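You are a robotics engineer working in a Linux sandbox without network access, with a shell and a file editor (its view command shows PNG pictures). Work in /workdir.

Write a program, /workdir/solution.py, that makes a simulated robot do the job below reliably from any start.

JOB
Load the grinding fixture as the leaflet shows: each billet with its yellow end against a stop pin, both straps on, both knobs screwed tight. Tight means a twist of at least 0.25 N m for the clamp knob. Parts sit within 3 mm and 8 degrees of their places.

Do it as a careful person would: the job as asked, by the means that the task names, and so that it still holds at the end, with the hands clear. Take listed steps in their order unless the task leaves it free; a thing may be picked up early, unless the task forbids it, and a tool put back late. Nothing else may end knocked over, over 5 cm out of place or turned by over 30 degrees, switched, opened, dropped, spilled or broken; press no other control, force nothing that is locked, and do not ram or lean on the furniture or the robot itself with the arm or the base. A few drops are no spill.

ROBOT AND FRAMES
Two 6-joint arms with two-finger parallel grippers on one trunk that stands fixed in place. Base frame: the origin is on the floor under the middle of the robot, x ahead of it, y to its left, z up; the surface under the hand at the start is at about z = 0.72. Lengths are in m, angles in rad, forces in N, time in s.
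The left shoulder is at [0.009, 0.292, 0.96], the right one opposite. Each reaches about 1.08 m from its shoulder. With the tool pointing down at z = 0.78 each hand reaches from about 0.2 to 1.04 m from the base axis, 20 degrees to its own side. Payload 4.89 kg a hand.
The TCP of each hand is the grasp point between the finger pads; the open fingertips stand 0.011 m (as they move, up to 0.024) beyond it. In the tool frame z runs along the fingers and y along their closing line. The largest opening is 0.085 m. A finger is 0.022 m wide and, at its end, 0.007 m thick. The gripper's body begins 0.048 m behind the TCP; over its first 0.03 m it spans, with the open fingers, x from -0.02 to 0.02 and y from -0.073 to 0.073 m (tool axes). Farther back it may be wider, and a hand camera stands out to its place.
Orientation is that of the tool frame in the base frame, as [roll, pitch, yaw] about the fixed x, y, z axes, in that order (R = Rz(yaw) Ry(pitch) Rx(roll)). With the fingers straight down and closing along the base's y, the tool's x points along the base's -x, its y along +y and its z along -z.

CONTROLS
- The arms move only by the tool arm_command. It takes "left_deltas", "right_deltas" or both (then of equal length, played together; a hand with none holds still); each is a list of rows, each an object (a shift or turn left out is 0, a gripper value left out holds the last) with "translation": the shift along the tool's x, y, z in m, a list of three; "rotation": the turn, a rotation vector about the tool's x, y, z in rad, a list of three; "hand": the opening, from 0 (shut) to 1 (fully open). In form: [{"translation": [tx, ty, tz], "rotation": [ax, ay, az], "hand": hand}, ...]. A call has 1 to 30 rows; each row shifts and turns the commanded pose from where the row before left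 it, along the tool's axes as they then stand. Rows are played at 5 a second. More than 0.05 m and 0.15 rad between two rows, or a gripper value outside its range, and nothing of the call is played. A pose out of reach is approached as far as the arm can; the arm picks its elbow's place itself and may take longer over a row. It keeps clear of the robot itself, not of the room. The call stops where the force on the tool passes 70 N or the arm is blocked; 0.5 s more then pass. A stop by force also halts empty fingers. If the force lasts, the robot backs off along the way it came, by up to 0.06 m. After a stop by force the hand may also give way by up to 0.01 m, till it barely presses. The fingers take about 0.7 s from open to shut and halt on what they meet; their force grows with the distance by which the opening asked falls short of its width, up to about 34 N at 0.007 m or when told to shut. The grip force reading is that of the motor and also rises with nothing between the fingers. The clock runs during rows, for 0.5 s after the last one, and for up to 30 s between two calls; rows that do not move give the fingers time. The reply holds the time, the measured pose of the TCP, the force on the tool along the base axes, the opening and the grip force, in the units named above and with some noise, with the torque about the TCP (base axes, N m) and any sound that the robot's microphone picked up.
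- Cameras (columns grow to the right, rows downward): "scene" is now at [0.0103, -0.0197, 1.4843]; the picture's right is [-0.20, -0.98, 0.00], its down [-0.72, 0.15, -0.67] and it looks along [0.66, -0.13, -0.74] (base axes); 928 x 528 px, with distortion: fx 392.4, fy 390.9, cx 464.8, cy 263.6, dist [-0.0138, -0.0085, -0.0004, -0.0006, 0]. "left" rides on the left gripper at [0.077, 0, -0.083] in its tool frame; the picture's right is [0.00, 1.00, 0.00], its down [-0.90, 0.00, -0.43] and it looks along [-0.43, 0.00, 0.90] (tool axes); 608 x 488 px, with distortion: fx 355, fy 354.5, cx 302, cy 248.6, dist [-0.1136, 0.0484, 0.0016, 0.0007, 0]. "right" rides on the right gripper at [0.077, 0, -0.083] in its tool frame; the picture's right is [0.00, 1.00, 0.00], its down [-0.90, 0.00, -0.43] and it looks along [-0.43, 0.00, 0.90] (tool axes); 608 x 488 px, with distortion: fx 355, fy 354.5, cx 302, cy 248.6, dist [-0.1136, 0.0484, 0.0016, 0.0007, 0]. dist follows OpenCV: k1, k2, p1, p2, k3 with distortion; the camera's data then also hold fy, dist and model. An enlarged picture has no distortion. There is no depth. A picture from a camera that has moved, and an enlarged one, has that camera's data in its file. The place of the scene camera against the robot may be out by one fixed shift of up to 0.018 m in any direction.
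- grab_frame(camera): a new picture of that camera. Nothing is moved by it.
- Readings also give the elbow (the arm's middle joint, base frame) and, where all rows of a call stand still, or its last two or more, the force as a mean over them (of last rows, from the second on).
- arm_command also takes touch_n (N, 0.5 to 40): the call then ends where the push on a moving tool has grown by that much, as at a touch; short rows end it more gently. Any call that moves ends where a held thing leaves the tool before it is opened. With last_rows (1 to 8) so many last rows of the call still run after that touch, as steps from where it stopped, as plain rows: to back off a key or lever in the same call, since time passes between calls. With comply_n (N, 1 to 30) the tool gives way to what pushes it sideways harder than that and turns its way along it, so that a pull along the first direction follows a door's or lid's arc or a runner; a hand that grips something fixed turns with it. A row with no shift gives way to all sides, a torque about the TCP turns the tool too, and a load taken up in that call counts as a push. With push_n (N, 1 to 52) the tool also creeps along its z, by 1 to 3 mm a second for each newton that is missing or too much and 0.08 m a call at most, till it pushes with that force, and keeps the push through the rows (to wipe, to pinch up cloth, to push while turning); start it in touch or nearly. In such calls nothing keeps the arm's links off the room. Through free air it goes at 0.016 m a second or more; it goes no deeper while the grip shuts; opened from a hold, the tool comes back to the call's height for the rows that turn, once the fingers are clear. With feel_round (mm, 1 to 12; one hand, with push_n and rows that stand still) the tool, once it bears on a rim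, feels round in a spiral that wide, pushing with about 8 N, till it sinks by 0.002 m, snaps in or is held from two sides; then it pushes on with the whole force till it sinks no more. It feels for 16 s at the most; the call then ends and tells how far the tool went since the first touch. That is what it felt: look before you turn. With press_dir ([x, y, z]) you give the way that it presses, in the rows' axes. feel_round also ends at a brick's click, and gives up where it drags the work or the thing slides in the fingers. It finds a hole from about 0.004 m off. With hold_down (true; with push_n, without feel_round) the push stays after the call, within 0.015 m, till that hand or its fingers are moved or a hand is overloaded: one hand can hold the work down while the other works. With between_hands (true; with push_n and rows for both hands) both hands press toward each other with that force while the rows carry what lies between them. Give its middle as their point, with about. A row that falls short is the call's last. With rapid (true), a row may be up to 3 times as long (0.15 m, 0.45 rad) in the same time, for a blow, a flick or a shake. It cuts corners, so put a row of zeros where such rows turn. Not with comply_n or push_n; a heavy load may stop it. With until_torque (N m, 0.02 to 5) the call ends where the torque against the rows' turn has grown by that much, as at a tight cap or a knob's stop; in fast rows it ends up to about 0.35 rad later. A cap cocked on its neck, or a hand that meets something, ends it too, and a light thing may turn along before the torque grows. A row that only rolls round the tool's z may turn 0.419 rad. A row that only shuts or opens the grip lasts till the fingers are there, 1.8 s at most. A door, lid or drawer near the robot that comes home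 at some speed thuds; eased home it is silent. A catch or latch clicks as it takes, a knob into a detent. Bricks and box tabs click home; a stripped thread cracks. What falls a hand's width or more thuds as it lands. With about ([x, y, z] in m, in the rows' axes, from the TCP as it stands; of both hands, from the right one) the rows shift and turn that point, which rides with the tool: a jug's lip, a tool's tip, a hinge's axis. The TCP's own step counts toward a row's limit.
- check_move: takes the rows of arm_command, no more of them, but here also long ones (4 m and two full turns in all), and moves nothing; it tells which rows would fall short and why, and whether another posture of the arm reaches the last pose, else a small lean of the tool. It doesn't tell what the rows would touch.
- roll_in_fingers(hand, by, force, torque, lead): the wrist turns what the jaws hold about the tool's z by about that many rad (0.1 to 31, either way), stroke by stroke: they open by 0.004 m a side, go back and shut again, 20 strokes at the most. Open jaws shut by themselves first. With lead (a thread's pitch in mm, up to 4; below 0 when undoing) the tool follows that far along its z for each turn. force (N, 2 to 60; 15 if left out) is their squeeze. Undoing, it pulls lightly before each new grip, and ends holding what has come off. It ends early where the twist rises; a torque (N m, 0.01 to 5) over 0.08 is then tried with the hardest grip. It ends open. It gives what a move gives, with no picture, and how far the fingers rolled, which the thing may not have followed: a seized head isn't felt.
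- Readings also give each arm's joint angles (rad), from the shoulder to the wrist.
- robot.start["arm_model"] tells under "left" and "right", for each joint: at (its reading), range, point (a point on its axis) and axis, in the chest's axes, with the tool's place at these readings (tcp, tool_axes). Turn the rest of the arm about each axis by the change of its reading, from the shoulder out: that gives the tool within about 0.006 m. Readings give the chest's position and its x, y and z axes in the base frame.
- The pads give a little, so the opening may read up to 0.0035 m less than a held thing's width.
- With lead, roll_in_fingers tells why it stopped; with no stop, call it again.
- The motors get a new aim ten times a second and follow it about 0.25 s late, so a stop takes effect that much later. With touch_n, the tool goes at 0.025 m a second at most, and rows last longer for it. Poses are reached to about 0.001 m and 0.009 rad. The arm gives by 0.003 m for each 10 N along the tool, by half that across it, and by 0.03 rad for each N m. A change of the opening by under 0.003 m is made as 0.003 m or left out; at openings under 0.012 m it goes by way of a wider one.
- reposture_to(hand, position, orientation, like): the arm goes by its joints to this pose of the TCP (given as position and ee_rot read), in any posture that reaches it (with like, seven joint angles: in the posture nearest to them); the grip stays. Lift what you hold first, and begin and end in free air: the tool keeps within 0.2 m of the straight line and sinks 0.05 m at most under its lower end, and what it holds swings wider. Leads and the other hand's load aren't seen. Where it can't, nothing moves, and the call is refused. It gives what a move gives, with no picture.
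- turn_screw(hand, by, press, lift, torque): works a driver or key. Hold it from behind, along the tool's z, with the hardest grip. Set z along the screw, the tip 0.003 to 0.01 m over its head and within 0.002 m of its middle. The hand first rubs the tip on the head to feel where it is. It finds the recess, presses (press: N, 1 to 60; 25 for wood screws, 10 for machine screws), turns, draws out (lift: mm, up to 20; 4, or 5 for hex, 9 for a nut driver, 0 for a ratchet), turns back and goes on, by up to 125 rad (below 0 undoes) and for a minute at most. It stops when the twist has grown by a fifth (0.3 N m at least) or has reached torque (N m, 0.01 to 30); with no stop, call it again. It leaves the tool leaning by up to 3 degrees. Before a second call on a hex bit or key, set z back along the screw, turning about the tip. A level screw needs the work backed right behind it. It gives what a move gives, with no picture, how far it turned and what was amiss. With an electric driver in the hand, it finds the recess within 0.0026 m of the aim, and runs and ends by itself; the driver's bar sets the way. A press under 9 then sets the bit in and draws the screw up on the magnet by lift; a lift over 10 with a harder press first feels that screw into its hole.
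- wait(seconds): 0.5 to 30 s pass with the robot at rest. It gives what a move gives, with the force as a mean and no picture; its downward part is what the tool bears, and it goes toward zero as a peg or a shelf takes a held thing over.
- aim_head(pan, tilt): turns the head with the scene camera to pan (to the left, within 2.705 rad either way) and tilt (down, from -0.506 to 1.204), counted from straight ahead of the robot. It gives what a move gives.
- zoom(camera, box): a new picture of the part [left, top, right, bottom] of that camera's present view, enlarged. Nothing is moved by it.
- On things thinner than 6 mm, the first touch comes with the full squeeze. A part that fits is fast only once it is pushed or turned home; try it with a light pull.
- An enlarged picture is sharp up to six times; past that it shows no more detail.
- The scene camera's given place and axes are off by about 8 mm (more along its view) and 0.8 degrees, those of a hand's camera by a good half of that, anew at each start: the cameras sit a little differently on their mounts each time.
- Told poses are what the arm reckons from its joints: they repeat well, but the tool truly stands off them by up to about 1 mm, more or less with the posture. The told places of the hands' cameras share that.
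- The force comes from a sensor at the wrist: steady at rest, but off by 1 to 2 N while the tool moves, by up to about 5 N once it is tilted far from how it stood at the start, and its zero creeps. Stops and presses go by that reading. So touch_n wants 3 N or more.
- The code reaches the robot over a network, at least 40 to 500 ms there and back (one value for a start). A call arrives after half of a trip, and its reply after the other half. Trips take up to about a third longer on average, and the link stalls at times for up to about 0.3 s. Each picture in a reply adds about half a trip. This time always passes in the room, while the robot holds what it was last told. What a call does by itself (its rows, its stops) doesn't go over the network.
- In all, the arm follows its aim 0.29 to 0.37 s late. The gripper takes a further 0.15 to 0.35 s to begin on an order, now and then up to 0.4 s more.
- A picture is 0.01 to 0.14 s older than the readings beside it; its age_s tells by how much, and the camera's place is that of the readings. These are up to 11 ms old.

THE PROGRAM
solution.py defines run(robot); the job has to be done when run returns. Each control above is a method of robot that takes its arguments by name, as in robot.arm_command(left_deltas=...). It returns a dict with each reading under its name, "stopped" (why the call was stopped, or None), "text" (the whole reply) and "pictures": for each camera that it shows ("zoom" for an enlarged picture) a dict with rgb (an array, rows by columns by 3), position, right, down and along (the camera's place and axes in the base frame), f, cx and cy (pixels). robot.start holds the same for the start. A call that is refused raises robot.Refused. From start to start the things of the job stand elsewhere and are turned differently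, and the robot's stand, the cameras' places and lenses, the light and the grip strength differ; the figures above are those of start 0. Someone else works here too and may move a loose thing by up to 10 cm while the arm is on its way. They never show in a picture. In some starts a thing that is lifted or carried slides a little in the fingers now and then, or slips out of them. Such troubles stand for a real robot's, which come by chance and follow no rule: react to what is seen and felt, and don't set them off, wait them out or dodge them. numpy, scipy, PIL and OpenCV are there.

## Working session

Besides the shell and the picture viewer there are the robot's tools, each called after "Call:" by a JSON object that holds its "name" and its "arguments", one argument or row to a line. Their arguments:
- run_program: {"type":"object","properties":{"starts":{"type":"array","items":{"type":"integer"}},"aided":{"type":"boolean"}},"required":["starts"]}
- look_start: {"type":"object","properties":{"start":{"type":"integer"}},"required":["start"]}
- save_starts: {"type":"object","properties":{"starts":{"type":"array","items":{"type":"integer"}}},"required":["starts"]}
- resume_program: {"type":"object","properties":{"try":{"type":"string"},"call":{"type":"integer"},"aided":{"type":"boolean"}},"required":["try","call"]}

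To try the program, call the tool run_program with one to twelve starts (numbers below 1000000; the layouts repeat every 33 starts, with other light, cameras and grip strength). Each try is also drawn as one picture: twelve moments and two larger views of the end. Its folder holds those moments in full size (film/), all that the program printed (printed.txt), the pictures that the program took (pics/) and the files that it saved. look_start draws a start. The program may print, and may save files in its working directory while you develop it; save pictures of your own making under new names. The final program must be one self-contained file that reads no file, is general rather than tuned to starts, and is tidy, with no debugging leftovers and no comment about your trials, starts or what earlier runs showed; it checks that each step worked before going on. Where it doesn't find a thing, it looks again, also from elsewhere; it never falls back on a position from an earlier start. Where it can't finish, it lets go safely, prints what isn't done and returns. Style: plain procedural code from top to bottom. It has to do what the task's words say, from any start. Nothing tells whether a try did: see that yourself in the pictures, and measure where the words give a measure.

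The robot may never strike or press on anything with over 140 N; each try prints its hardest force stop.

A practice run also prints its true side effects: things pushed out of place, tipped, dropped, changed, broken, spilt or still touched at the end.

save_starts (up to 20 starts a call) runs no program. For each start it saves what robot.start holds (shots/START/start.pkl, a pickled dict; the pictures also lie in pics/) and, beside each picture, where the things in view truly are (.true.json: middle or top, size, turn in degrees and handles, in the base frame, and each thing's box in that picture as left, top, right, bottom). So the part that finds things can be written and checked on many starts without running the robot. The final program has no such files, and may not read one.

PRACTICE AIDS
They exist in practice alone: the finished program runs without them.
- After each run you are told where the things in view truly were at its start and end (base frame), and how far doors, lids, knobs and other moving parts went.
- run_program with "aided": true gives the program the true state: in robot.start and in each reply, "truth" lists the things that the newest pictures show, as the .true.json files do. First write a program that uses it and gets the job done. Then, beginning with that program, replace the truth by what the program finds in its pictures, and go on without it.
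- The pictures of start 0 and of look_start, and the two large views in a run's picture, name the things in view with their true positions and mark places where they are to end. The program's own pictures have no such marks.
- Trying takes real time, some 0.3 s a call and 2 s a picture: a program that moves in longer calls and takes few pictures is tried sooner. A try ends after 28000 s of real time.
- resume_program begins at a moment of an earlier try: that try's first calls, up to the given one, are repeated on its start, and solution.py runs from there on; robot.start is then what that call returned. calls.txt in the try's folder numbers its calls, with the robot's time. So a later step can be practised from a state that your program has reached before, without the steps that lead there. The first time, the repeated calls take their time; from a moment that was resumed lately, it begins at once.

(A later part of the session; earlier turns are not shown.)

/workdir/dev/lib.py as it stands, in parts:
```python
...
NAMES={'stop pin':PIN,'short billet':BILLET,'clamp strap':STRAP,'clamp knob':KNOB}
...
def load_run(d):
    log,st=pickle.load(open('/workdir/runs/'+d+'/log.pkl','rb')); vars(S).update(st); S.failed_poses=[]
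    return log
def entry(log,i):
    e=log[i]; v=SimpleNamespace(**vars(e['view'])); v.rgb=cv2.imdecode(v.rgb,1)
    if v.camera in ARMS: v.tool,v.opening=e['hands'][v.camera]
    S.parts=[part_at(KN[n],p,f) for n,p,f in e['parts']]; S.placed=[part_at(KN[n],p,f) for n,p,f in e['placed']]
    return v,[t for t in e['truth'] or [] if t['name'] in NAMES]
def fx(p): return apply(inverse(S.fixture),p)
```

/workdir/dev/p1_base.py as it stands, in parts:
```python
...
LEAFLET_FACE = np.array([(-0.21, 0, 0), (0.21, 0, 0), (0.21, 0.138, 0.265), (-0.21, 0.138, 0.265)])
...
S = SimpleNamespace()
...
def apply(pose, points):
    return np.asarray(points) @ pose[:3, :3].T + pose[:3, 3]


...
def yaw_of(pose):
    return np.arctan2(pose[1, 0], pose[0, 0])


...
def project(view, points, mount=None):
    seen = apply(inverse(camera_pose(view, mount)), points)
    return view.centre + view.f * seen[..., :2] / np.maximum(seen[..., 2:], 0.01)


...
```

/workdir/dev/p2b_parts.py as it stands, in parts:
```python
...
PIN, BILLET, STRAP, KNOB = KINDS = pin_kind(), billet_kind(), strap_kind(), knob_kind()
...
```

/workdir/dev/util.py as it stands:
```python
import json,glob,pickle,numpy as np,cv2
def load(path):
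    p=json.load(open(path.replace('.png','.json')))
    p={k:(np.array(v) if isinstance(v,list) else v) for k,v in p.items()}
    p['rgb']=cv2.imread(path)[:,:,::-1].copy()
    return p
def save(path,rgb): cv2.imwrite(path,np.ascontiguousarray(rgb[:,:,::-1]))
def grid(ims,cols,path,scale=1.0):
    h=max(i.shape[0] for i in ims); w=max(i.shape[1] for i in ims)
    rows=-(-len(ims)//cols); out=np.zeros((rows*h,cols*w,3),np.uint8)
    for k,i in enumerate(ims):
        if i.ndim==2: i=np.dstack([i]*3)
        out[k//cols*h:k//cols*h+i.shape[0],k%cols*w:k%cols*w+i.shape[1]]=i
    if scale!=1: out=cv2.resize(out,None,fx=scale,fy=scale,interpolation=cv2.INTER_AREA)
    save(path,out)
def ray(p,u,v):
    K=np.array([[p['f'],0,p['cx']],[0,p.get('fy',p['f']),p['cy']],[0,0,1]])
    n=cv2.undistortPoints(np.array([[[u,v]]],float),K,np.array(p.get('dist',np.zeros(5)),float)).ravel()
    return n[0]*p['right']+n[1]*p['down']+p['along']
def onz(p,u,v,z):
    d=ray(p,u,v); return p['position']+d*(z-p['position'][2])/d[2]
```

```bash
cd /workdir/dev; cat t_hold.py; cat t_parts.py | head -40; cd ../runs; grep -h "  hold" 013_start*/trace.txt | grep -v "stop pin" | cut -c1-200 | sed -E 's/\[[-0-9., ]+\] z[-0-9.]+//; s/sc 0.00//' | sort -k3,3 -s | awk '{$1="";print}'
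```

```text
exec(open('/workdir/dev/lib.py').read())
for d in sys.argv[1:]:
    log=load_run(d)
    for i,e in enumerate(log):
        if e['ctx']!='measure_hold': continue
        v,T=entry(log,i); name,hold,pose,width=e['extra']; kind=KN[name]; read_colours(v)
        others=[p for p in S.parts if distance_between(p.pose,pose)>1e-6]
        ex=part_at(kind,v.tool@hold); pads=backed(v.tool,0.01-fingertip(width))
        f=fit_part(v,ex,PINCHED,others,pads)
        t=[true_part(t) for t in T if NAMES[t['name']] is kind]; k=np.argmin([distance_between(q.pose,ex.pose) for q in t]); tt=[x for x in T if NAMES[x['name']] is kind][k]
        loc=lambda p:((inverse(v.tool)@p.pose-hold)[:3,3]*1000).round(1)
        print(d,i,name,'true',loc(t[k]),'tilt',tt['tilt'],'fit',loc(f),'%.1f deg'%np.degrees(angle_between(f.pose,ex.pose)),'share %.2f'%f.share)
exec(open('/workdir/dev/lib.py').read())
ims=[];ms=[]
for d in ['/workdir/runs/010_start6']+sorted(glob.glob('/workdir/runs/011_*')):
    log=load_log(d); i=int(sys.argv[1]); k,v,t,h=log[i]; t0=time.time()
    ps=find_parts(read_colours(v),[]); T=[true_part(x) for x in log[17][2] if x['name'] in NAMES]
    out=[]
    for q in T:
        c=[p for p in ps if p.kind is q.kind and distance_between(p.pose,q.pose)<0.02]
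        if c:
            p=c[0]; ps=[x for x in ps if x is not p]; e=(p.pose-q.pose)[:3,3]*1000
            out.append('%s(%.0f,%.0f,%.0f|%.0f %.2f %.2f)'%(q.kind.name[-3:],*e,yaw_err(p,q),p.score,p.share))
        else: out.append('MISS '+q.kind.name)
    print(d[-7:],'%.1fs'%(time.time()-t0),*sorted(out),'EXTRA',[(p.kind.name,p.pose[:3,3],p.score,p.share) for p in ps])
    ims.append(draw(v,find_parts(read_colours(v),[]))); m=v.masks
    ms.append((np.dstack([m['red']+m['yellow']+.5*m['dark'],m['yellow']+.5*m['dark'],m['blue']+.5*m['dark']]).clip(0,1)*255*(0.3+0.7*v.usable[...,None])).astype('u1'))
util.grid([i[60:460,150:780] for i in ims],3,'/tmp/a.png'); util.grid([i[60:460,150:780] for i in ms],3,'/tmp/b.png',0.8)
 hold billet sh 0.96 err [0.6, -0.4, 0.0] yaw -135.0/-134 tilt 0/2 vs hold [-0.0009, -0.0002, -0.0009] 2.4 deg
 hold billet sh 1.00 err [0.8, -0.1, 0.2] yaw -135.0/-135 tilt 0/2 vs hold [0.0008, -0.0003, -0.0003] 2.2 deg
 hold billet sh 0.72 err [2.3, -0.5, -0.7] yaw -105.0/-105 tilt 0/2 vs hold [0.0006, -0.0001, 0.0001] 2.2 deg
 hold billet sh 0.99 err [0.6, -0.1, -0.2] yaw -135.0/-135 tilt 0/2 vs hold [0.0005, -0.0001, -0.0008] 2.0 deg
 hold billet sh 1.00 err [-0.2, 0.6, -0.5] yaw -45.0/-45 tilt 0/1 vs hold [0.0001, 0.0004, -0.0007] 1.2 deg
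 hold billet sh 0.96 err [0.8, -0.5, 0.3] yaw -135.0/-134 tilt 0/3 vs hold [-0.0001, -0.0006, -0.0006] 2.3 deg
 hold billet sh 1.00 err [1.2, -0.2, 0.1] yaw -135.0/-134 tilt 0/2 vs hold [-0.0, -0.0003, -0.0007] 1.5 deg
 hold billet sh 0.99 err [0.6, -0.0, 0.2] yaw -135.0/-135 tilt 0/2 vs hold [0.0003, -0.0004, -0.0001] 2.1 deg
 hold billet sh 0.99 err [0.9, -0.2, 0.9] yaw -135.0/-134 tilt 0/2 vs hold [-0.0006, -0.0001, -0.0003] 2.1 deg
 hold billet sh 1.00 err [1.1, -0.1, 0.6] yaw -135.0/-135 tilt 0/1 vs hold [-0.0006, -0.0005, -0.0] 1.5 deg
 hold billet sh 0.99 err [0.8, -0.6, 0.5] yaw -135.0/-134 tilt 0/2 vs hold [0.0, -0.0002, 0.0007] 1.7 deg
 hold billet sh 0.99 err [0.4, -0.0, 0.2] yaw -135.0/-135 tilt 0/2 vs hold [-0.0006, -0.0002, -0.0005] 1.7 deg
 hold billet sh 0.99 err [1.1, 0.2, 0.2] yaw -135.0/-135 tilt 0/2 vs hold [0.0002, -0.0001, -0.0004] 2.0 deg
 hold billet sh 0.99 err [0.7, -0.5, 0.8] yaw -135.0/-134 tilt 0/2 vs hold [-0.0006, -0.0004, -0.0001] 1.5 deg
 hold billet sh 0.99 err [0.9, 0.5, 0.7] yaw -135.0/-135 tilt 0/2 vs hold [-0.0005, -0.0005, -0.0003] 1.7 deg
 hold billet sh 0.97 err [1.0, 0.0, 0.5] yaw -135.0/-135 tilt 0/2 vs hold [-0.0003, -0.0002, -0.0006] 1.6 deg
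 hold billet sh 1.00 err [0.6, 0.1, 0.4] yaw -135.0/-135 tilt 0/1 vs hold [-0.0002, -0.0007, 0.0005] 1.5 deg
 hold billet sh 1.00 err [0.9, -0.3, 0.3] yaw -135.0/-135 tilt 0/2 vs hold [-0.0006, -0.0004, -0.0008] 2.3 deg
 hold billet sh 0.99 err [0.4, -0.1, -0.2] yaw -134.0/-134 tilt 0/2 vs hold [0.0005, -0.0003, -0.0001] 2.1 deg
 hold billet sh 0.99 err [0.3, 0.3, 0.2] yaw -135.0/-134 tilt 0/2 vs hold [-0.0002, -0.0003, 0.0001] 1.8 deg
 hold billet sh 0.96 err [0.1, 0.4, 0.5] yaw -90.0/-89 tilt 0/2 vs hold [-0.0009, 0.0005, -0.0011] 2.7 deg
 hold billet sh 0.94 err [0.2, 0.2, 0.3] yaw -90.0/-90 tilt 0/2 vs hold [-0.0002, 0.0005, -0.0003] 2.0 deg
 hold billet sh 0.96 err [0.0, 0.9, -0.1] yaw -90.0/-90 tilt 0/2 vs hold [-0.0004, 0.0006, 0.0] 2.0 deg
 hold billet sh 0.90 err [0.6, 0.6, 0.7] yaw -91.0/-90 tilt 0/1 vs hold [0.0004, 0.0003, -0.0001] 0.7 deg
 hold billet sh 0.94 err [1.0, 1.3, 0.1] yaw -90.0/-90 tilt 0/1 vs hold [0.0005, 0.0003, -0.0004] 0.8 deg
 hold billet sh 0.97 err [0.7, -1.0, 0.1] yaw -135.0/-135 tilt 0/1 vs hold [0.0005, -0.0001, 0.0003] 1.1 deg
 hold billet sh 0.96 err [1.0, -1.6, 0.0] yaw -135.0/-135 tilt 0/1 vs hold [0.0004, 0.0001, 0.0002] 1.3 deg
 hold billet sh 1.00 err [2.4, -0.3, 0.1] yaw -90.0/-90 tilt 0/1 vs hold [0.0007, -0.0002, -0.0007] 1.2 deg
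 hold billet sh 0.96 err [1.5, -1.6, -0.0] yaw -135.0/-135 tilt 0/2 vs hold [0.0003, 0.0001, 0.0002] 1.9 deg
 hold billet sh 0.78 err [-3.6, -0.1, 2.3] yaw 90.0/90 tilt 0/1 vs hold [-0.0021, 0.0001, -0.0008] 0.9 deg
 hold billet sh 0.99 err [0.2, -1.0, 0.5] yaw -135.0/-135 tilt 0/0 vs hold [0.0004, 0.0006, -0.0015] 0.4 deg
 hold billet sh 0.96 err [0.9, 0.8, 0.6] yaw -135.0/-135 tilt 0/1 vs hold [-0.0002, 0.0, 0.0] 0.8 deg
 hold billet sh 0.97 err [0.3, 0.5, 0.5] yaw -135.0/-134 tilt 0/1 vs hold [0.0008, 0.0, 0.0002] 1.2 deg
 hold billet sh 1.00 err [0.1, 1.5, -0.3] yaw -90.0/-90 tilt 1/2 vs hold [0.0012, 0.0004, 0.0007] 2.0 deg
 hold billet sh 1.00 err [0.5, 0.2, 0.7] yaw -135.0/-135 tilt 0/2 vs hold [0.001, 0.0001, -0.0003] 2.0 deg
 hold billet sh 0.76 err [-3.4, 0.8, 2.7] yaw -90.0/-90 tilt 1/1 vs hold [-0.0014, 0.0, -0.001] 1.0 deg
 hold billet sh 0.94 err [0.7, 0.6, 0.2] yaw -135.0/-135 tilt 0/2 vs hold [0.0001, 0.0, -0.0004] 1.7 deg
 hold billet sh 0.96 err [0.8, 0.7, 0.3] yaw -135.0/-135 tilt 0/1 vs hold [-0.0005, 0.0001, 0.0001] 1.5 deg
 hold billet sh 0.99 err [0.9, -0.1, -0.4] yaw -135.0/-134 tilt 4/1 vs hold [-0.001, 0.0002, 0.0008] 0.9 deg
 hold billet sh 0.96 err [1.8, -0.5, 0.5] yaw -135.0/-135 tilt 4/3 vs hold [0.0013, 0.0001, 0.0003] 2.8 deg
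 hold billet sh 0.93 err [1.6, -0.1, -0.4] yaw -135.0/-135 tilt 3/2 vs hold [0.0015, -0.0002, 0.0003] 1.9 deg
 hold billet sh 0.99 err [0.1, -0.0, -1.3] yaw -135.0/-135 tilt 0/0 vs hold [-0.001, 0.0005, 0.0019] 0.2 deg
 hold billet sh 0.99 err [-0.2, 0.1, -1.6] yaw -135.0/-135 tilt 5/3 vs hold [0.0004, 0.0002, 0.0029] 3.3 deg
 hold billet sh 0.99 err [-0.0, -0.7, -1.9] yaw -135.0/-135 tilt 0/0 vs hold [-0.0004, 0.0003, 0.0012] 0.5 deg
 hold billet sh 0.97 err [0.1, -0.7, -1.9] yaw -135.0/-135 tilt 0/0 vs hold [-0.0007, 0.0003, 0.0018] 0.2 deg
 hold billet sh 0.99 err [0.1, -0.4, -1.3] yaw -135.0/-135 tilt 5/3 vs hold [0.0, 0.0004, 0.0026] 3.4 deg
 hold billet sh 0.99 err [-0.4, -0.7, -1.8] yaw -135.0/-135 tilt 0/0 vs hold [-0.0014, 0.0003, 0.0017] 0.2 deg
 hold billet sh 0.97 err [-0.6, -0.7, -1.6] yaw -135.0/-135 tilt 0/0 vs hold [-0.0012, 0.0004, 0.002] 0.3 deg
 hold billet sh 0.99 err [0.3, -0.8, -1.2] yaw -135.0/-135 tilt 0/0 vs hold [-0.0008, 0.0003, 0.0027] 0.3 deg
 hold billet sh 0.96 err [0.2, -0.9, 0.5] yaw -135.0/-135 tilt 0/1 vs hold [0.0007, -0.0003, 0.0005] 0.5 deg
 hold billet sh 1.00 err [-0.4, -1.1, 0.2] yaw -135.0/-136 tilt 0/1 vs hold [0.0009, 0.0005, 0.0007] 1.0 deg
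 hold billet sh 0.92 err [1.4, -0.9, 0.5] yaw -90.0/-90 tilt 0/1 vs hold [-0.0001, -0.0004, -0.0007] 0.7 deg
 hold billet sh 0.97 err [-0.4, -1.0, -0.3] yaw -135.0/-135 tilt 0/1 vs hold [-0.0007, -0.0004, 0.0003] 1.2 deg
 hold billet sh 0.92 err [-0.2, -1.3, -0.0] yaw -135.0/-135 tilt 0/1 vs hold [-0.0014, -0.0006, 0.0002] 1.2 deg
 hold billet sh 0.89 err [1.0, -0.3, -1.3] yaw 90.0/90 tilt 0/0 vs hold [0.0002, -0.0005, 0.0014] 0.0 deg
 hold billet sh 0.96 err [-0.3, -0.7, 0.4] yaw -136.0/-136 tilt 1/1 vs hold [0.0004, 0.0005, 0.0004] 1.0 deg
 hold billet sh 0.99 err [0.1, -0.8, 0.1] yaw -135.0/-135 tilt 0/0 vs hold [0.0, 0.0004, 0.0] 0.6 deg
 hold billet sh 0.99 err [0.4, 0.0, -0.2] yaw -90.0/-90 tilt 0/2 vs hold [-0.0004, -0.0002, -0.0008] 2.1 deg
 hold billet sh 0.96 err [0.3, 0.2, 0.4] yaw -90.0/-91 tilt 0/2 vs hold [-0.0009, 0.0, -0.0006] 1.8 deg
 hold billet sh 0.97 err [-0.1, 0.0, -0.2] yaw -90.0/-90 tilt 0/2 vs hold [0.0003, -0.0001, -0.0006] 2.0 deg
 hold billet sh 0.99 err [-1.2, -0.2, 0.6] yaw -90.0/-90 tilt 0/1 vs hold [-0.0009, 0.0001, -0.0007] 0.5 deg
 hold knob sh 0.97 err [-0.2, -1.6, -0.4] yaw -165.0/45 tilt 0/2 vs hold [0.0002, -0.0008, 0.0012] 1.8 deg
 hold knob sh 0.94 err [-0.1, -1.0, -0.9] yaw -150.0/0 tilt 1/1 vs hold [-0.0006, -0.0009, 0.0009] 1.3 deg
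 hold knob sh 0.97 err [-2.4, 1.6, 1.8] yaw -120.0/30 tilt 0/1 vs hold [0.0016, 0.0005, 0.0025] 0.6 deg
 hold knob sh 1.00 err [-0.2, -0.6, 0.0] yaw 75.0/45 tilt 0/2 vs hold [0.0013, -0.0003, -0.0004] 1.5 deg
 hold knob sh 1.00 err [-0.3, -1.2, 0.5] yaw 135.0/45 tilt 0/2 vs hold [0.0012, -0.0001, -0.0013] 1.7 deg
 hold knob sh 1.00 err [-1.2, -0.2, 0.5] yaw 165.0/15 tilt 0/2 vs hold [0.0004, -0.0003, -0.0004] 1.6 deg
 hold knob sh 1.00 err [-1.0, -0.6, -0.4] yaw -135.0/15 tilt 0/3 vs hold [0.0011, -0.0006, 0.0001] 2.6 deg
 hold knob sh 1.00 err [-0.7, 0.2, 0.7] yaw 45.0/15 tilt 0/1 vs hold [0.0012, 0.0001, -0.0008] 1.2 deg
 hold knob sh 1.00 err [-0.9, 0.1, 0.5] yaw -45.0/45 tilt 0/1 vs hold [0.0004, 0.0002, -0.0016] 0.8 deg
 hold strap sh 1.00 err [0.5, -1.6, 1.6] yaw 90.0/90 tilt 0/0 vs hold [-0.0, -0.0001, -0.0023] 0.5 deg
 hold strap sh 0.87 err [-0.7, 1.2, 1.6] yaw -90.0/91 tilt 0/0 vs hold [0.0013, -0.0005, -0.0022] 0.4 deg
 hold strap sh 0.99 err [0.2, 0.1, 2.2] yaw -135.0/45 tilt 0/0 vs hold [0.0009, 0.0001, -0.002] 0.2 deg
 hold strap sh 1.00 err [-0.4, -1.7, 2.2] yaw 45.0/-135 tilt 0/1 vs hold [0.0006, -0.0001, -0.0023] 1.3 deg
 hold strap sh 1.00 err [0.3, 0.7, 1.3] yaw 45.0/45 tilt 0/0 vs hold [0.0007, 0.0002, -0.0018] 0.2 deg
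 hold strap sh 1.00 err [-0.9, -1.7, 0.9] yaw 45.0/-135 tilt 1/1 vs hold [0.0024, -0.0007, -0.0] 1.2 deg
 hold strap sh 0.96 err [0.8, -1.5, 1.5] yaw -90.0/90 tilt 0/0 vs hold [0.0006, -0.0004, -0.002] 0.2 deg
 hold strap sh 1.00 err [0.2, -0.3, 2.3] yaw -89.0/91 tilt 0/1 vs hold [0.0008, -0.0002, -0.0014] 1.2 deg
```

```bash
cd /workdir/dev; cat > t_end.py <<'E'
from lib import *
for run in sys.argv[1:]:
    log=load_run(run)
    # jumps of things between consecutive pictures
    T=[(e['t'],e['ctx'],{(t['name'],t.get('id',None)):t for t in e['truth'] or []},e['truth']) for e in log]
    last=[e for e in log if e['view'].camera=='scene'][-1]
    v,tr=entry(log,log.index(last) if False else max(i for i,e in enumerate(log) if e['view'].camera=='scene'))
    fixt=[t for t in last['truth'] if 'fixture' in t['name']]
    if run==sys.argv[1]: print(fixt, tr[0])
    out=[]
    for t in tr:
        k=NAMES[t['name']]; p=fx(t['centre']); h=min(k.places,key=lambda h:np.linalg.norm(h[:3,3]-p)); d=(p-h[:3,3])*1000
        y=(t['yaw']-np.degrees(yaw_of(S.fixture))+90)%180-90
        out.append('%s(%.1f,%.1f,%.1f%s)'%(k.name[-3:],*d,'|%.0f'%y if k in (BILLET,STRAP) else ''))
    print(run,*sorted(out))
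E
python t_end.py 013_start4 013_start9 013_start12 013_start19
```

```text
[] {'name': 'stop pin', 'centre': [0.809, 0.076, 0.747], 'size': [0.012, 0.012, 0.042], 'yaw': -109.0, 'tilt': 0, 'foot_top_z': [0.726, 0.768]}
013_start4 let(0.3,1.2,-0.5|0) let(0.4,0.3,-0.5|0) let(0.7,1.1,-0.5|0) let(0.8,1.1,-0.5|0) nob(0.2,-0.1,-9.0) nob(0.5,0.7,-9.0) pin(0.2,1.2,0.0) pin(0.4,0.3,0.0) pin(0.6,1.2,0.0) pin(0.7,1.1,0.0) rap(-0.2,1.4,0.0|0) rap(0.2,-0.1,0.0|0)
013_start9 let(-0.9,-0.0,-0.6|0) let(-0.9,-0.1,-0.6|0) let(-0.9,-0.2,-0.6|0) let(-0.9,0.0,-0.6|0) nob(-0.9,-0.4,-9.1) nob(-0.9,-0.6,-9.1) pin(-1.0,-0.0,-0.1) pin(-1.0,-0.1,-0.1) pin(-1.0,-0.2,-0.1) pin(-1.0,0.0,-0.1) rap(-0.9,-0.4,-0.1|0) rap(-1.9,-1.6,-0.1|0)
013_start12 let(-1.4,0.0,-0.1|-0) let(-1.4,0.3,-0.1|-0) let(-1.4,0.7,-0.1|-0) let(-1.4,1.0,-0.1|-0) nob(-1.4,-0.2,-8.6) nob(-1.4,0.4,-8.6) pin(-1.2,0.0,0.4) pin(-1.2,0.3,0.4) pin(-1.2,0.7,0.4) pin(-1.2,1.0,0.4) rap(-1.4,-0.2,0.4|-0) rap(-1.4,0.4,0.4|-0)
013_start19 let(-0.2,1.6,-0.5|-0) let(-0.3,1.5,-0.5|-0) let(-0.6,1.1,-0.5|-0) let(-0.7,1.3,-0.5|-0) nob(-0.0,1.3,-9.0) nob(0.2,0.2,-9.0) pin(0.1,0.6,-0.0) pin(0.5,0.8,-0.0) pin(0.6,0.9,-0.0) pin(0.9,1.1,-0.0) rap(-0.7,0.6,-0.0|-0) rap(0.2,0.2,-0.0|-0)
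```

```bash
cd /workdir/dev; cat > t_moves.py <<'E'
from lib import *
for run in sys.argv[1:]:
    log=load_run(run); prev=None
    for i,e in enumerate(log):
        if e['view'].camera!='scene' or e['ctx']!='survey': continue
        tr=[t for t in e['truth'] if t['name'] in NAMES]
        if len(tr)<12: continue
        if prev:
            new=[t for t in tr if not any(q['name']==t['name'] and np.linalg.norm(np.subtract(q['centre'],t['centre']))<0.004 for q in prev)]
            old=[q for q in prev if not any(q['name']==t['name'] and np.linalg.norm(np.subtract(q['centre'],t['centre']))<0.004 for t in tr)]
            if len(new)>1: print(run,e['t'],[(t['name'],fx(t['centre']).round(3).tolist()) for t in old],'->',[(t['name'],fx(t['centre']).round(3).tolist()) for t in new])
        prev=tr
E
python t_moves.py 013_start0 013_start2 013_start4 013_start9 013_start12 013_start19; grep -h -B3 -A3 "TROUBLE" ../runs/013_start19/trace.txt | cut -c1-220 | head -40;  grep -h "measure " ../runs/013_start*/trace.txt | grep moved | awk '$NF>0.006' | cut -c1-200
```

```text
  343.4   measure stop pin [-0.0925, 0.0306, 0.0406] z1.00 sh 0.41 sc 0.53 err [-6.8, 0.7, 14.0] yaw -31.0/0 tilt 0/0 moved 0.0068
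  345.8   measure stop pin [-0.0979, 0.0371, 0.0379] z0.95 sh 0.84 sc 0.52 err [1.6, -0.1, 11.3] yaw -31.0/-1 tilt 0/18 moved 0.0089
```

```bash
cd /workdir/dev; cat > t_moves.py <<'E'
from lib import *
for run in sys.argv[1:]:
    log=load_run(run); known=[]; 
    for i,e in enumerate(log):
        if e['ctx']=='measure_hold': continue
        tr=[t for t in e['truth'] or [] if t['name'] in NAMES]
        for t in tr:
            p=fx(t['centre']); k=NAMES[t['name']]
            if not any(q[0]==t['name'] and np.linalg.norm(q[1]-p)<0.004 for q in known):
                known.append((t['name'],p))
                inplace=min(np.linalg.norm((h[:3,3]-p)*[1,1,.3]) for h in k.places)<0.005
                if i>16 and not inplace: print(run,e['t'],e['ctx'],t['name'],p.round(3),t['tilt'])
E
python t_moves.py 013_start2 013_start4 013_start9 013_start12 013_start19 012_start0 012_start2 012_start4 012_start9 012_start12 012_start19 2>&1 | head -70; grep -h "TROUBLE\|PRINT" ../runs/013_start{9,12,19}/trace.txt | cut -c1-220; cat ../runs/013_start19/printed.txt | head -30
```

```text
013_start2 302.0 survey short billet [-0.179 -0.17   0.017] 0
013_start2 364.0 survey short billet [-0.302 -0.097  0.017] 0
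013_start4 315.2 survey short billet [-0.15  -0.101  0.016] 0
013_start4 343.3 survey short billet [-0.058 -0.142  0.016] 0
013_start4 403.5 survey short billet [-0.27  -0.101  0.016] 0
013_start4 436.8 survey short billet [-0.121 -0.088  0.016] 0
013_start12 339.1 survey short billet [-0.283 -0.14   0.016] 0
013_start12 433.3 survey short billet [-0.099 -0.016  0.036] 0
013_start12 768.4 survey clamp knob [ 0.359 -0.171  0.013] 0
013_start19 268.0 survey short billet [-0.237 -0.082  0.016] 0
013_start19 338.4 survey short billet [-0.178 -0.103  0.016] 0
013_start19 405.7 survey short billet [-0.213 -0.097  0.016] 0
012_start4 169.7 survey stop pin [0.02  0.047 0.026] 90
012_start19 431.5 survey stop pin [0.041 0.009 0.026] 90
  798.0 PRINT The fixture is loaded and both knobs are tight.
  332.6 TROUBLE in carry the left hand didn't get where it should (stopped in row 6 (left hand): the held thing left the tool; the commanded pose is now the measured one)
  332.6 TROUBLE in put_in_place the left hand didn't get where it should (stopped in row 6 (left hand): the held thing left the tool; the commanded pose is now the measured one)
  332.6 PRINT Trying again: the left hand didn't get where it should (stopped in row 6 (left hand): the held thing left the tool; the commanded pose is now the measured one)
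  990.7 PRINT The fixture is loaded and both knobs are tight.
  260.5 PRINT Trying again: the billet isn't in the fingers
  919.1 PRINT The fixture is loaded and both knobs are tight.
Trying again: the billet isn't in the fingers
The fixture is loaded and both knobs are tight.
end sim 919 real 1133 calls 290
```

```bash
cd /workdir/runs; awk '$1>=318 && $1<=340 || $1>=405 && $1<=436' 013_start12/trace.txt | cut -c1-230; echo; awk '$1>=760' 013_start12/trace.txt | grep -v "^   *[a-z]" | cut -c1-250 | head -70
```

```text
  322.4   #141 zoom[43] left measure
  322.4   measure billet [-0.339, -0.152, 0.0169] z1.00 sh 1.00 sc 0.00 err [0.3, 0.9, 0.5] yaw -120.0/-119 tilt 0/0 moved 0.0023
  322.4   #142 arm_ l 1  [-0.3478, -0.1667, 0.0669] F [0.2, -0.5, 0.2] w 0.0517  
  324.2   #143 arm_ l 8 {'touch_n': 4.0} [-0.3477, -0.1662, 0.0373] F [0.4, -0.5, -0.1] w 0.0517  
  326.7   #144 arm_ l 1  [-0.3476, -0.1664, 0.0373] F [1.8, -0.5, -0.1] w 0.0328  
  329.1   #145 arm_ l 3  [-0.3477, -0.1659, 0.0766] F [0.4, -0.1, -6.1] w 0.0328  
  330.7   #146 arm_ l 12  [-0.2344, -0.136, 0.0775] F [0.1, 0.2, -0.4] w 0.0064 stopped in row 6 (left hand): the held thing left the tool; the commanded pose is now the measured one 
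  332.6 TROUBLE in carry the left hand didn't get where it should (stopped in row 6 (left hand): the held thing left the tool; the commanded pose is now the measured one)
  332.6 TROUBLE in put_in_place the left hand didn't get where it should (stopped in row 6 (left hand): the held thing left the tool; the commanded pose is now the measured one)
  332.6 PRINT Trying again: the left hand didn't get where it should (stopped in row 6 (left hand): the held thing left the tool; the commanded pose is now the measured one)
  332.6   #147 arm_ l 1  [-0.2342, -0.1359, 0.0774] F [0.0, 0.2, -0.3] w 0.0181  
  334.1   #148 arm_ l 4  [-0.2342, -0.1363, 0.1225] F [0.4, -0.4, -0.2] w 0.0181  
  335.9   #149 arm_ l 11  [-0.3923, -0.3797, 0.3307] F [0.2, -0.8, 0.1] w 0.0181  
  339.1   #150 zoom[44] scene survey
  339.1   place 2 billet [0.0337, -0.0048, 0.0365] z1.00 sh 0.78 sc 0.72 err [0.3, -1.2, 0.1] yaw -90.0/-90 tilt 0/0 off [-0.0003, 0.0006, 0.0] True
  339.1   place 3 billet [0.0989, -0.0039, 0.0365] z1.00 sh 0.81 sc 0.69 err [1.4, -2.3, 0.1] yaw -90.0/-90 tilt 0/0 off [0.0009, 0.0015, 0.0] True
  339.1   #151 zoom[45] scene survey
  339.1 SURVEY billet filled [2, 3] parts 12 loose 
  339.1 PLAN ('left', 'billet', [-0.2817, -0.1409, 0.0169], '->', 1, [-0.0363, -0.0056, 0.0374], 'cost 0.9', 'tilt 0', 'skew 0', 'open 0.051', 'stretch 0.450')
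  339.1   #152 arm_ l 11  [-0.2847, -0.1573, 0.1056] F [0.3, 0.5, 0.0] w 0.0508  
  422.0   lower True height -0.0014 xy [-0.0001, -0.008, -0.0014]
  422.0   #183 arm_ l 1  [-0.1005, -0.0341, 0.0546] F [-7.1, 4.2, 2.2] w 0.0332  
  423.2   #184 arm_ l 12 {'touch_n': 5.0} [-0.1005, -0.0339, 0.0546] F [-0.8, 2.1, -1.9] w 0.0332 stopped in row 4 (left hand): the force on the tool changed by as much as was asked; the commanded pose now li 
  424.9   #185 arm_ l 2 {'touch_n': 4.0} [-0.1005, -0.0339, 0.0547] F [-0.2, 2.2, -3.7] w 0.0332 stopped in row 2 (left hand): the force on the tool changed by as much as was asked; the commanded pose now li 
  426.2   #186 arm_ l 1  [-0.0984, -0.034, 0.0547] F [0.0, -0.1, 0.2] w 0.0456  
  427.7   #187 arm_ l 3  [-0.0989, -0.0484, 0.0971] F [0.0, 0.3, -0.2] w 0.0456  
  429.2   #188 arm_ l 15  [-0.3944, -0.3792, 0.3309] F [1.0, -1.1, -0.2] w 0.0456  
  433.3   #189 zoom[52] scene survey
  433.3   place 0 billet [-0.098, -0.0158, 0.0365] z1.00 sh 0.92 sc 0.63 err [0.7, -1.4, 0.1] yaw -91.0/-91 tilt 0/0 off [-0.0, -0.0104, 0.0] False
  433.3   place 1 billet [-0.0343, -0.0044, 0.0365] z1.00 sh 0.78 sc 0.71 err [0.3, -1.1, 0.1] yaw -90.0/-90 tilt 0/0 off [-0.0003, 0.001, 0.0] True
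  433.3   place 2 billet [0.0337, -0.0048, 0.0365] z1.00 sh 0.77 sc 0.72 err [0.3, -1.2, 0.1] yaw -90.0/-90 tilt 0/0 off [-0.0003, 0.0006, 0.0] True
  433.3   place 3 billet [0.0988, -0.0039, 0.0365] z1.00 sh 0.80 sc 0.68 err [1.4, -2.3, 0.1] yaw -90.0/-90 tilt 0/0 off [0.0008, 0.0015, 0.0] True
  433.3   #190 zoom[53] scene survey
  433.3 SURVEY billet filled [1, 2, 3] parts 12 loose 
  433.3 PLAN ('left', 'billet', [-0.098, -0.0158, 0.0365], '->', 0, [-0.1003, -0.0054, 0.0374], 'cost 1.4', 'tilt 19', 'skew 0', 'open 0.051', 'stretch 0.534')
  433.3   #191 arm_ l 15  [-0.099, -0.0605, 0.1197] F [0.1, -0.3, 0.3] w 0.0517  

  761.8   #275 arm_ r 1  [0.3588, -0.17, 0.037] F [0.4, 0.1, 0.1] w 0.0528  
  763.4   #276 arm_ r 3  [0.3587, -0.1691, 0.0817] F [0.4, 0.7, 0.5] w 0.0528  
  764.9   #277 arm_ r 13  [0.5571, -0.4352, 0.3291] F [-0.4, 0.5, 0.0] w 0.0528  
  768.4   #278 zoom[76] scene survey
  768.4   place 1 knob [0.0661, -0.0001, 0.0793] z1.00 sh 0.92 sc 0.66 err [0.2, -1.5, -1.1] yaw 157.0/-109 tilt 0/0 off [0.0001, -0.0001, -0.0097] True
  768.4   #279 zoom[77] scene survey
  768.4 SURVEY knob filled [1] parts 12 loose 
  768.4 PLAN ('left', 'knob', [0.3611, -0.1694, 0.0134], '->', 0, [-0.0683, -0.0001, 0.0899], 'cost 0.0', 'tilt 0', 'skew 0', 'open 0.059', 'stretch 0.763')
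  768.4   #280 arm_ l 23  [0.3611, -0.1717, 0.1066] F [0.1, -0.5, -0.3] w 0.0588  
  775.9   #281 zoom[78] left measure
  775.9   measure knob [0.3578, -0.1704, 0.0134] z1.00 sh 1.00 sc 0.00 err [0.1, 1.0, -0.0] yaw -151.0/-1 tilt 0/0 moved 0.0034
  775.9   #282 arm_ l 1  [0.3577, -0.1702, 0.0668] F [0.4, -0.9, -0.3] w 0.0588  
  777.7   #283 arm_ l 8 {'touch_n': 4.0} [0.3582, -0.1701, 0.0367] F [0.1, -1.2, 0.0] w 0.0588  
  780.2   #284 arm_ l 1  [0.3583, -0.1701, 0.0369] F [0.0, -0.8, -0.3] w 0.0396  
  782.4   #285 arm_ l 7  [0.3582, -0.1704, 0.1365] F [0.0, -1.4, -1.5] w 0.0396  
  784.9   #286 arm_ l 20  [-0.0681, -0.0005, 0.1334] F [0.3, -1.1, -0.3] w 0.0396  
  789.9   #287 zoom[79] left measure_hold
  789.9   hold knob [-0.069, -0.002, 0.1072] z1.00 sh 0.97 sc 0.00 err [-2.4, 1.6, 1.8] yaw -120.0/30 tilt 0/1 vs hold [0.0016, 0.0005, 0.0025] 0.6 deg
  789.9   #288 arm_ l 1  [-0.0672, 0.0004, 0.1352] F [0.3, -0.7, -0.4] w 0.0396  
  791.6   #289 arm_ l 1  [-0.0671, 0.0006, 0.1265] F [0.2, -1.2, -0.8] w 0.0396  
  792.8   #290 arm_ l 4 {'touch_n': 4.0} [-0.0674, 0.0004, 0.1201] F [0.2, -0.8, -1.3] w 0.0396 stopped in row 3 (left hand): the force on the tool changed by as much as was asked; the commanded pose now li 
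  794.3   #291 arm_ l 3 {'push_n': 9} [-0.0677, -0.0002, 0.1164] F [16.2, 2.4, 4.7] w 0.0396  ['the left tool went since the first touch: [-0.0004, 0.0001, -0.0008]']
  812.2   lower True height 0.0003 xy [-0.0002, -0.0013, 0.0003]
  812.2   #292 roll l 0 {'by': 25} [-0.0677, 0.0005, 0.1136] F [0.0, -0.3, -0.3] w 0.0601  ['fingers rolled: 18.326', 'strokes: 7']
  879.8   #293 roll l 0 {'by': 25} [-0.0679, 0.0, 0.1114] F [0.2, -0.3, -0.1] w 0.0601  ['fingers rolled: 15.708', 'strokes: 6']
  946.2   #294 roll l 0 {'by': 25} [-0.0679, 0.0007, 0.1104] F [0.4, -0.7, 0.1] w 0.0588 the twist at the wrist rose to the torque asked for ['fingers rolled: 4.014', 'strokes: 4']
  983.2   #295 arm_ l 1  [-0.0679, 0.0007, 0.1104] F [0.4, -0.7, -0.1] w 0.0708  
  984.7   #296 arm_ l 4  [-0.0679, -0.0001, 0.1552] F [0.8, -0.8, -0.8] w 0.0708  
  986.5   #297 arm_ l 16  [-0.3936, -0.3805, 0.3293] F [0.5, -1.3, -0.5] w 0.0708  
  990.7   #298 zoom[80] scene survey
  990.7   place 0 knob [-0.0661, -0.0001, 0.0792] z1.00 sh 0.92 sc 0.67 err [-0.5, -1.3, -1.1] yaw -157.0/-71 tilt 0/0 off [-0.0001, -0.0001, -0.0098] True
  990.7   place 1 knob [0.0661, -0.0001, 0.0792] z1.00 sh 0.89 sc 0.66 err [0.2, -1.5, -1.1] yaw 157.0/-108 tilt 0/0 off [0.0001, -0.0001, -0.0098] True
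  990.7   #299 zoom[81] scene survey
  990.7 SURVEY knob filled [0, 1] parts 12 loose
  990.7 PRINT The fixture is loaded and both knobs are tight.
```

```bash
cd /workdir/dev; cat > t_a.py <<'E'
from lib import *
log=load_run('013_start12'); v,tr=entry(log,3)
pts=project(v,apply(S.leaflet,LEAFLET_FACE)).astype('f4')
H=cv2.getPerspectiveTransform(pts,np.float32([(0,900),(1260,900),(1260,0),(0,0)]))
cv2.imwrite('/tmp/a.png',cv2.warpPerspective(v.rgb,H,(1260,900),flags=cv2.INTER_CUBIC)[...,::-1])
E
python t_a.py
```

```text
(no output)
```

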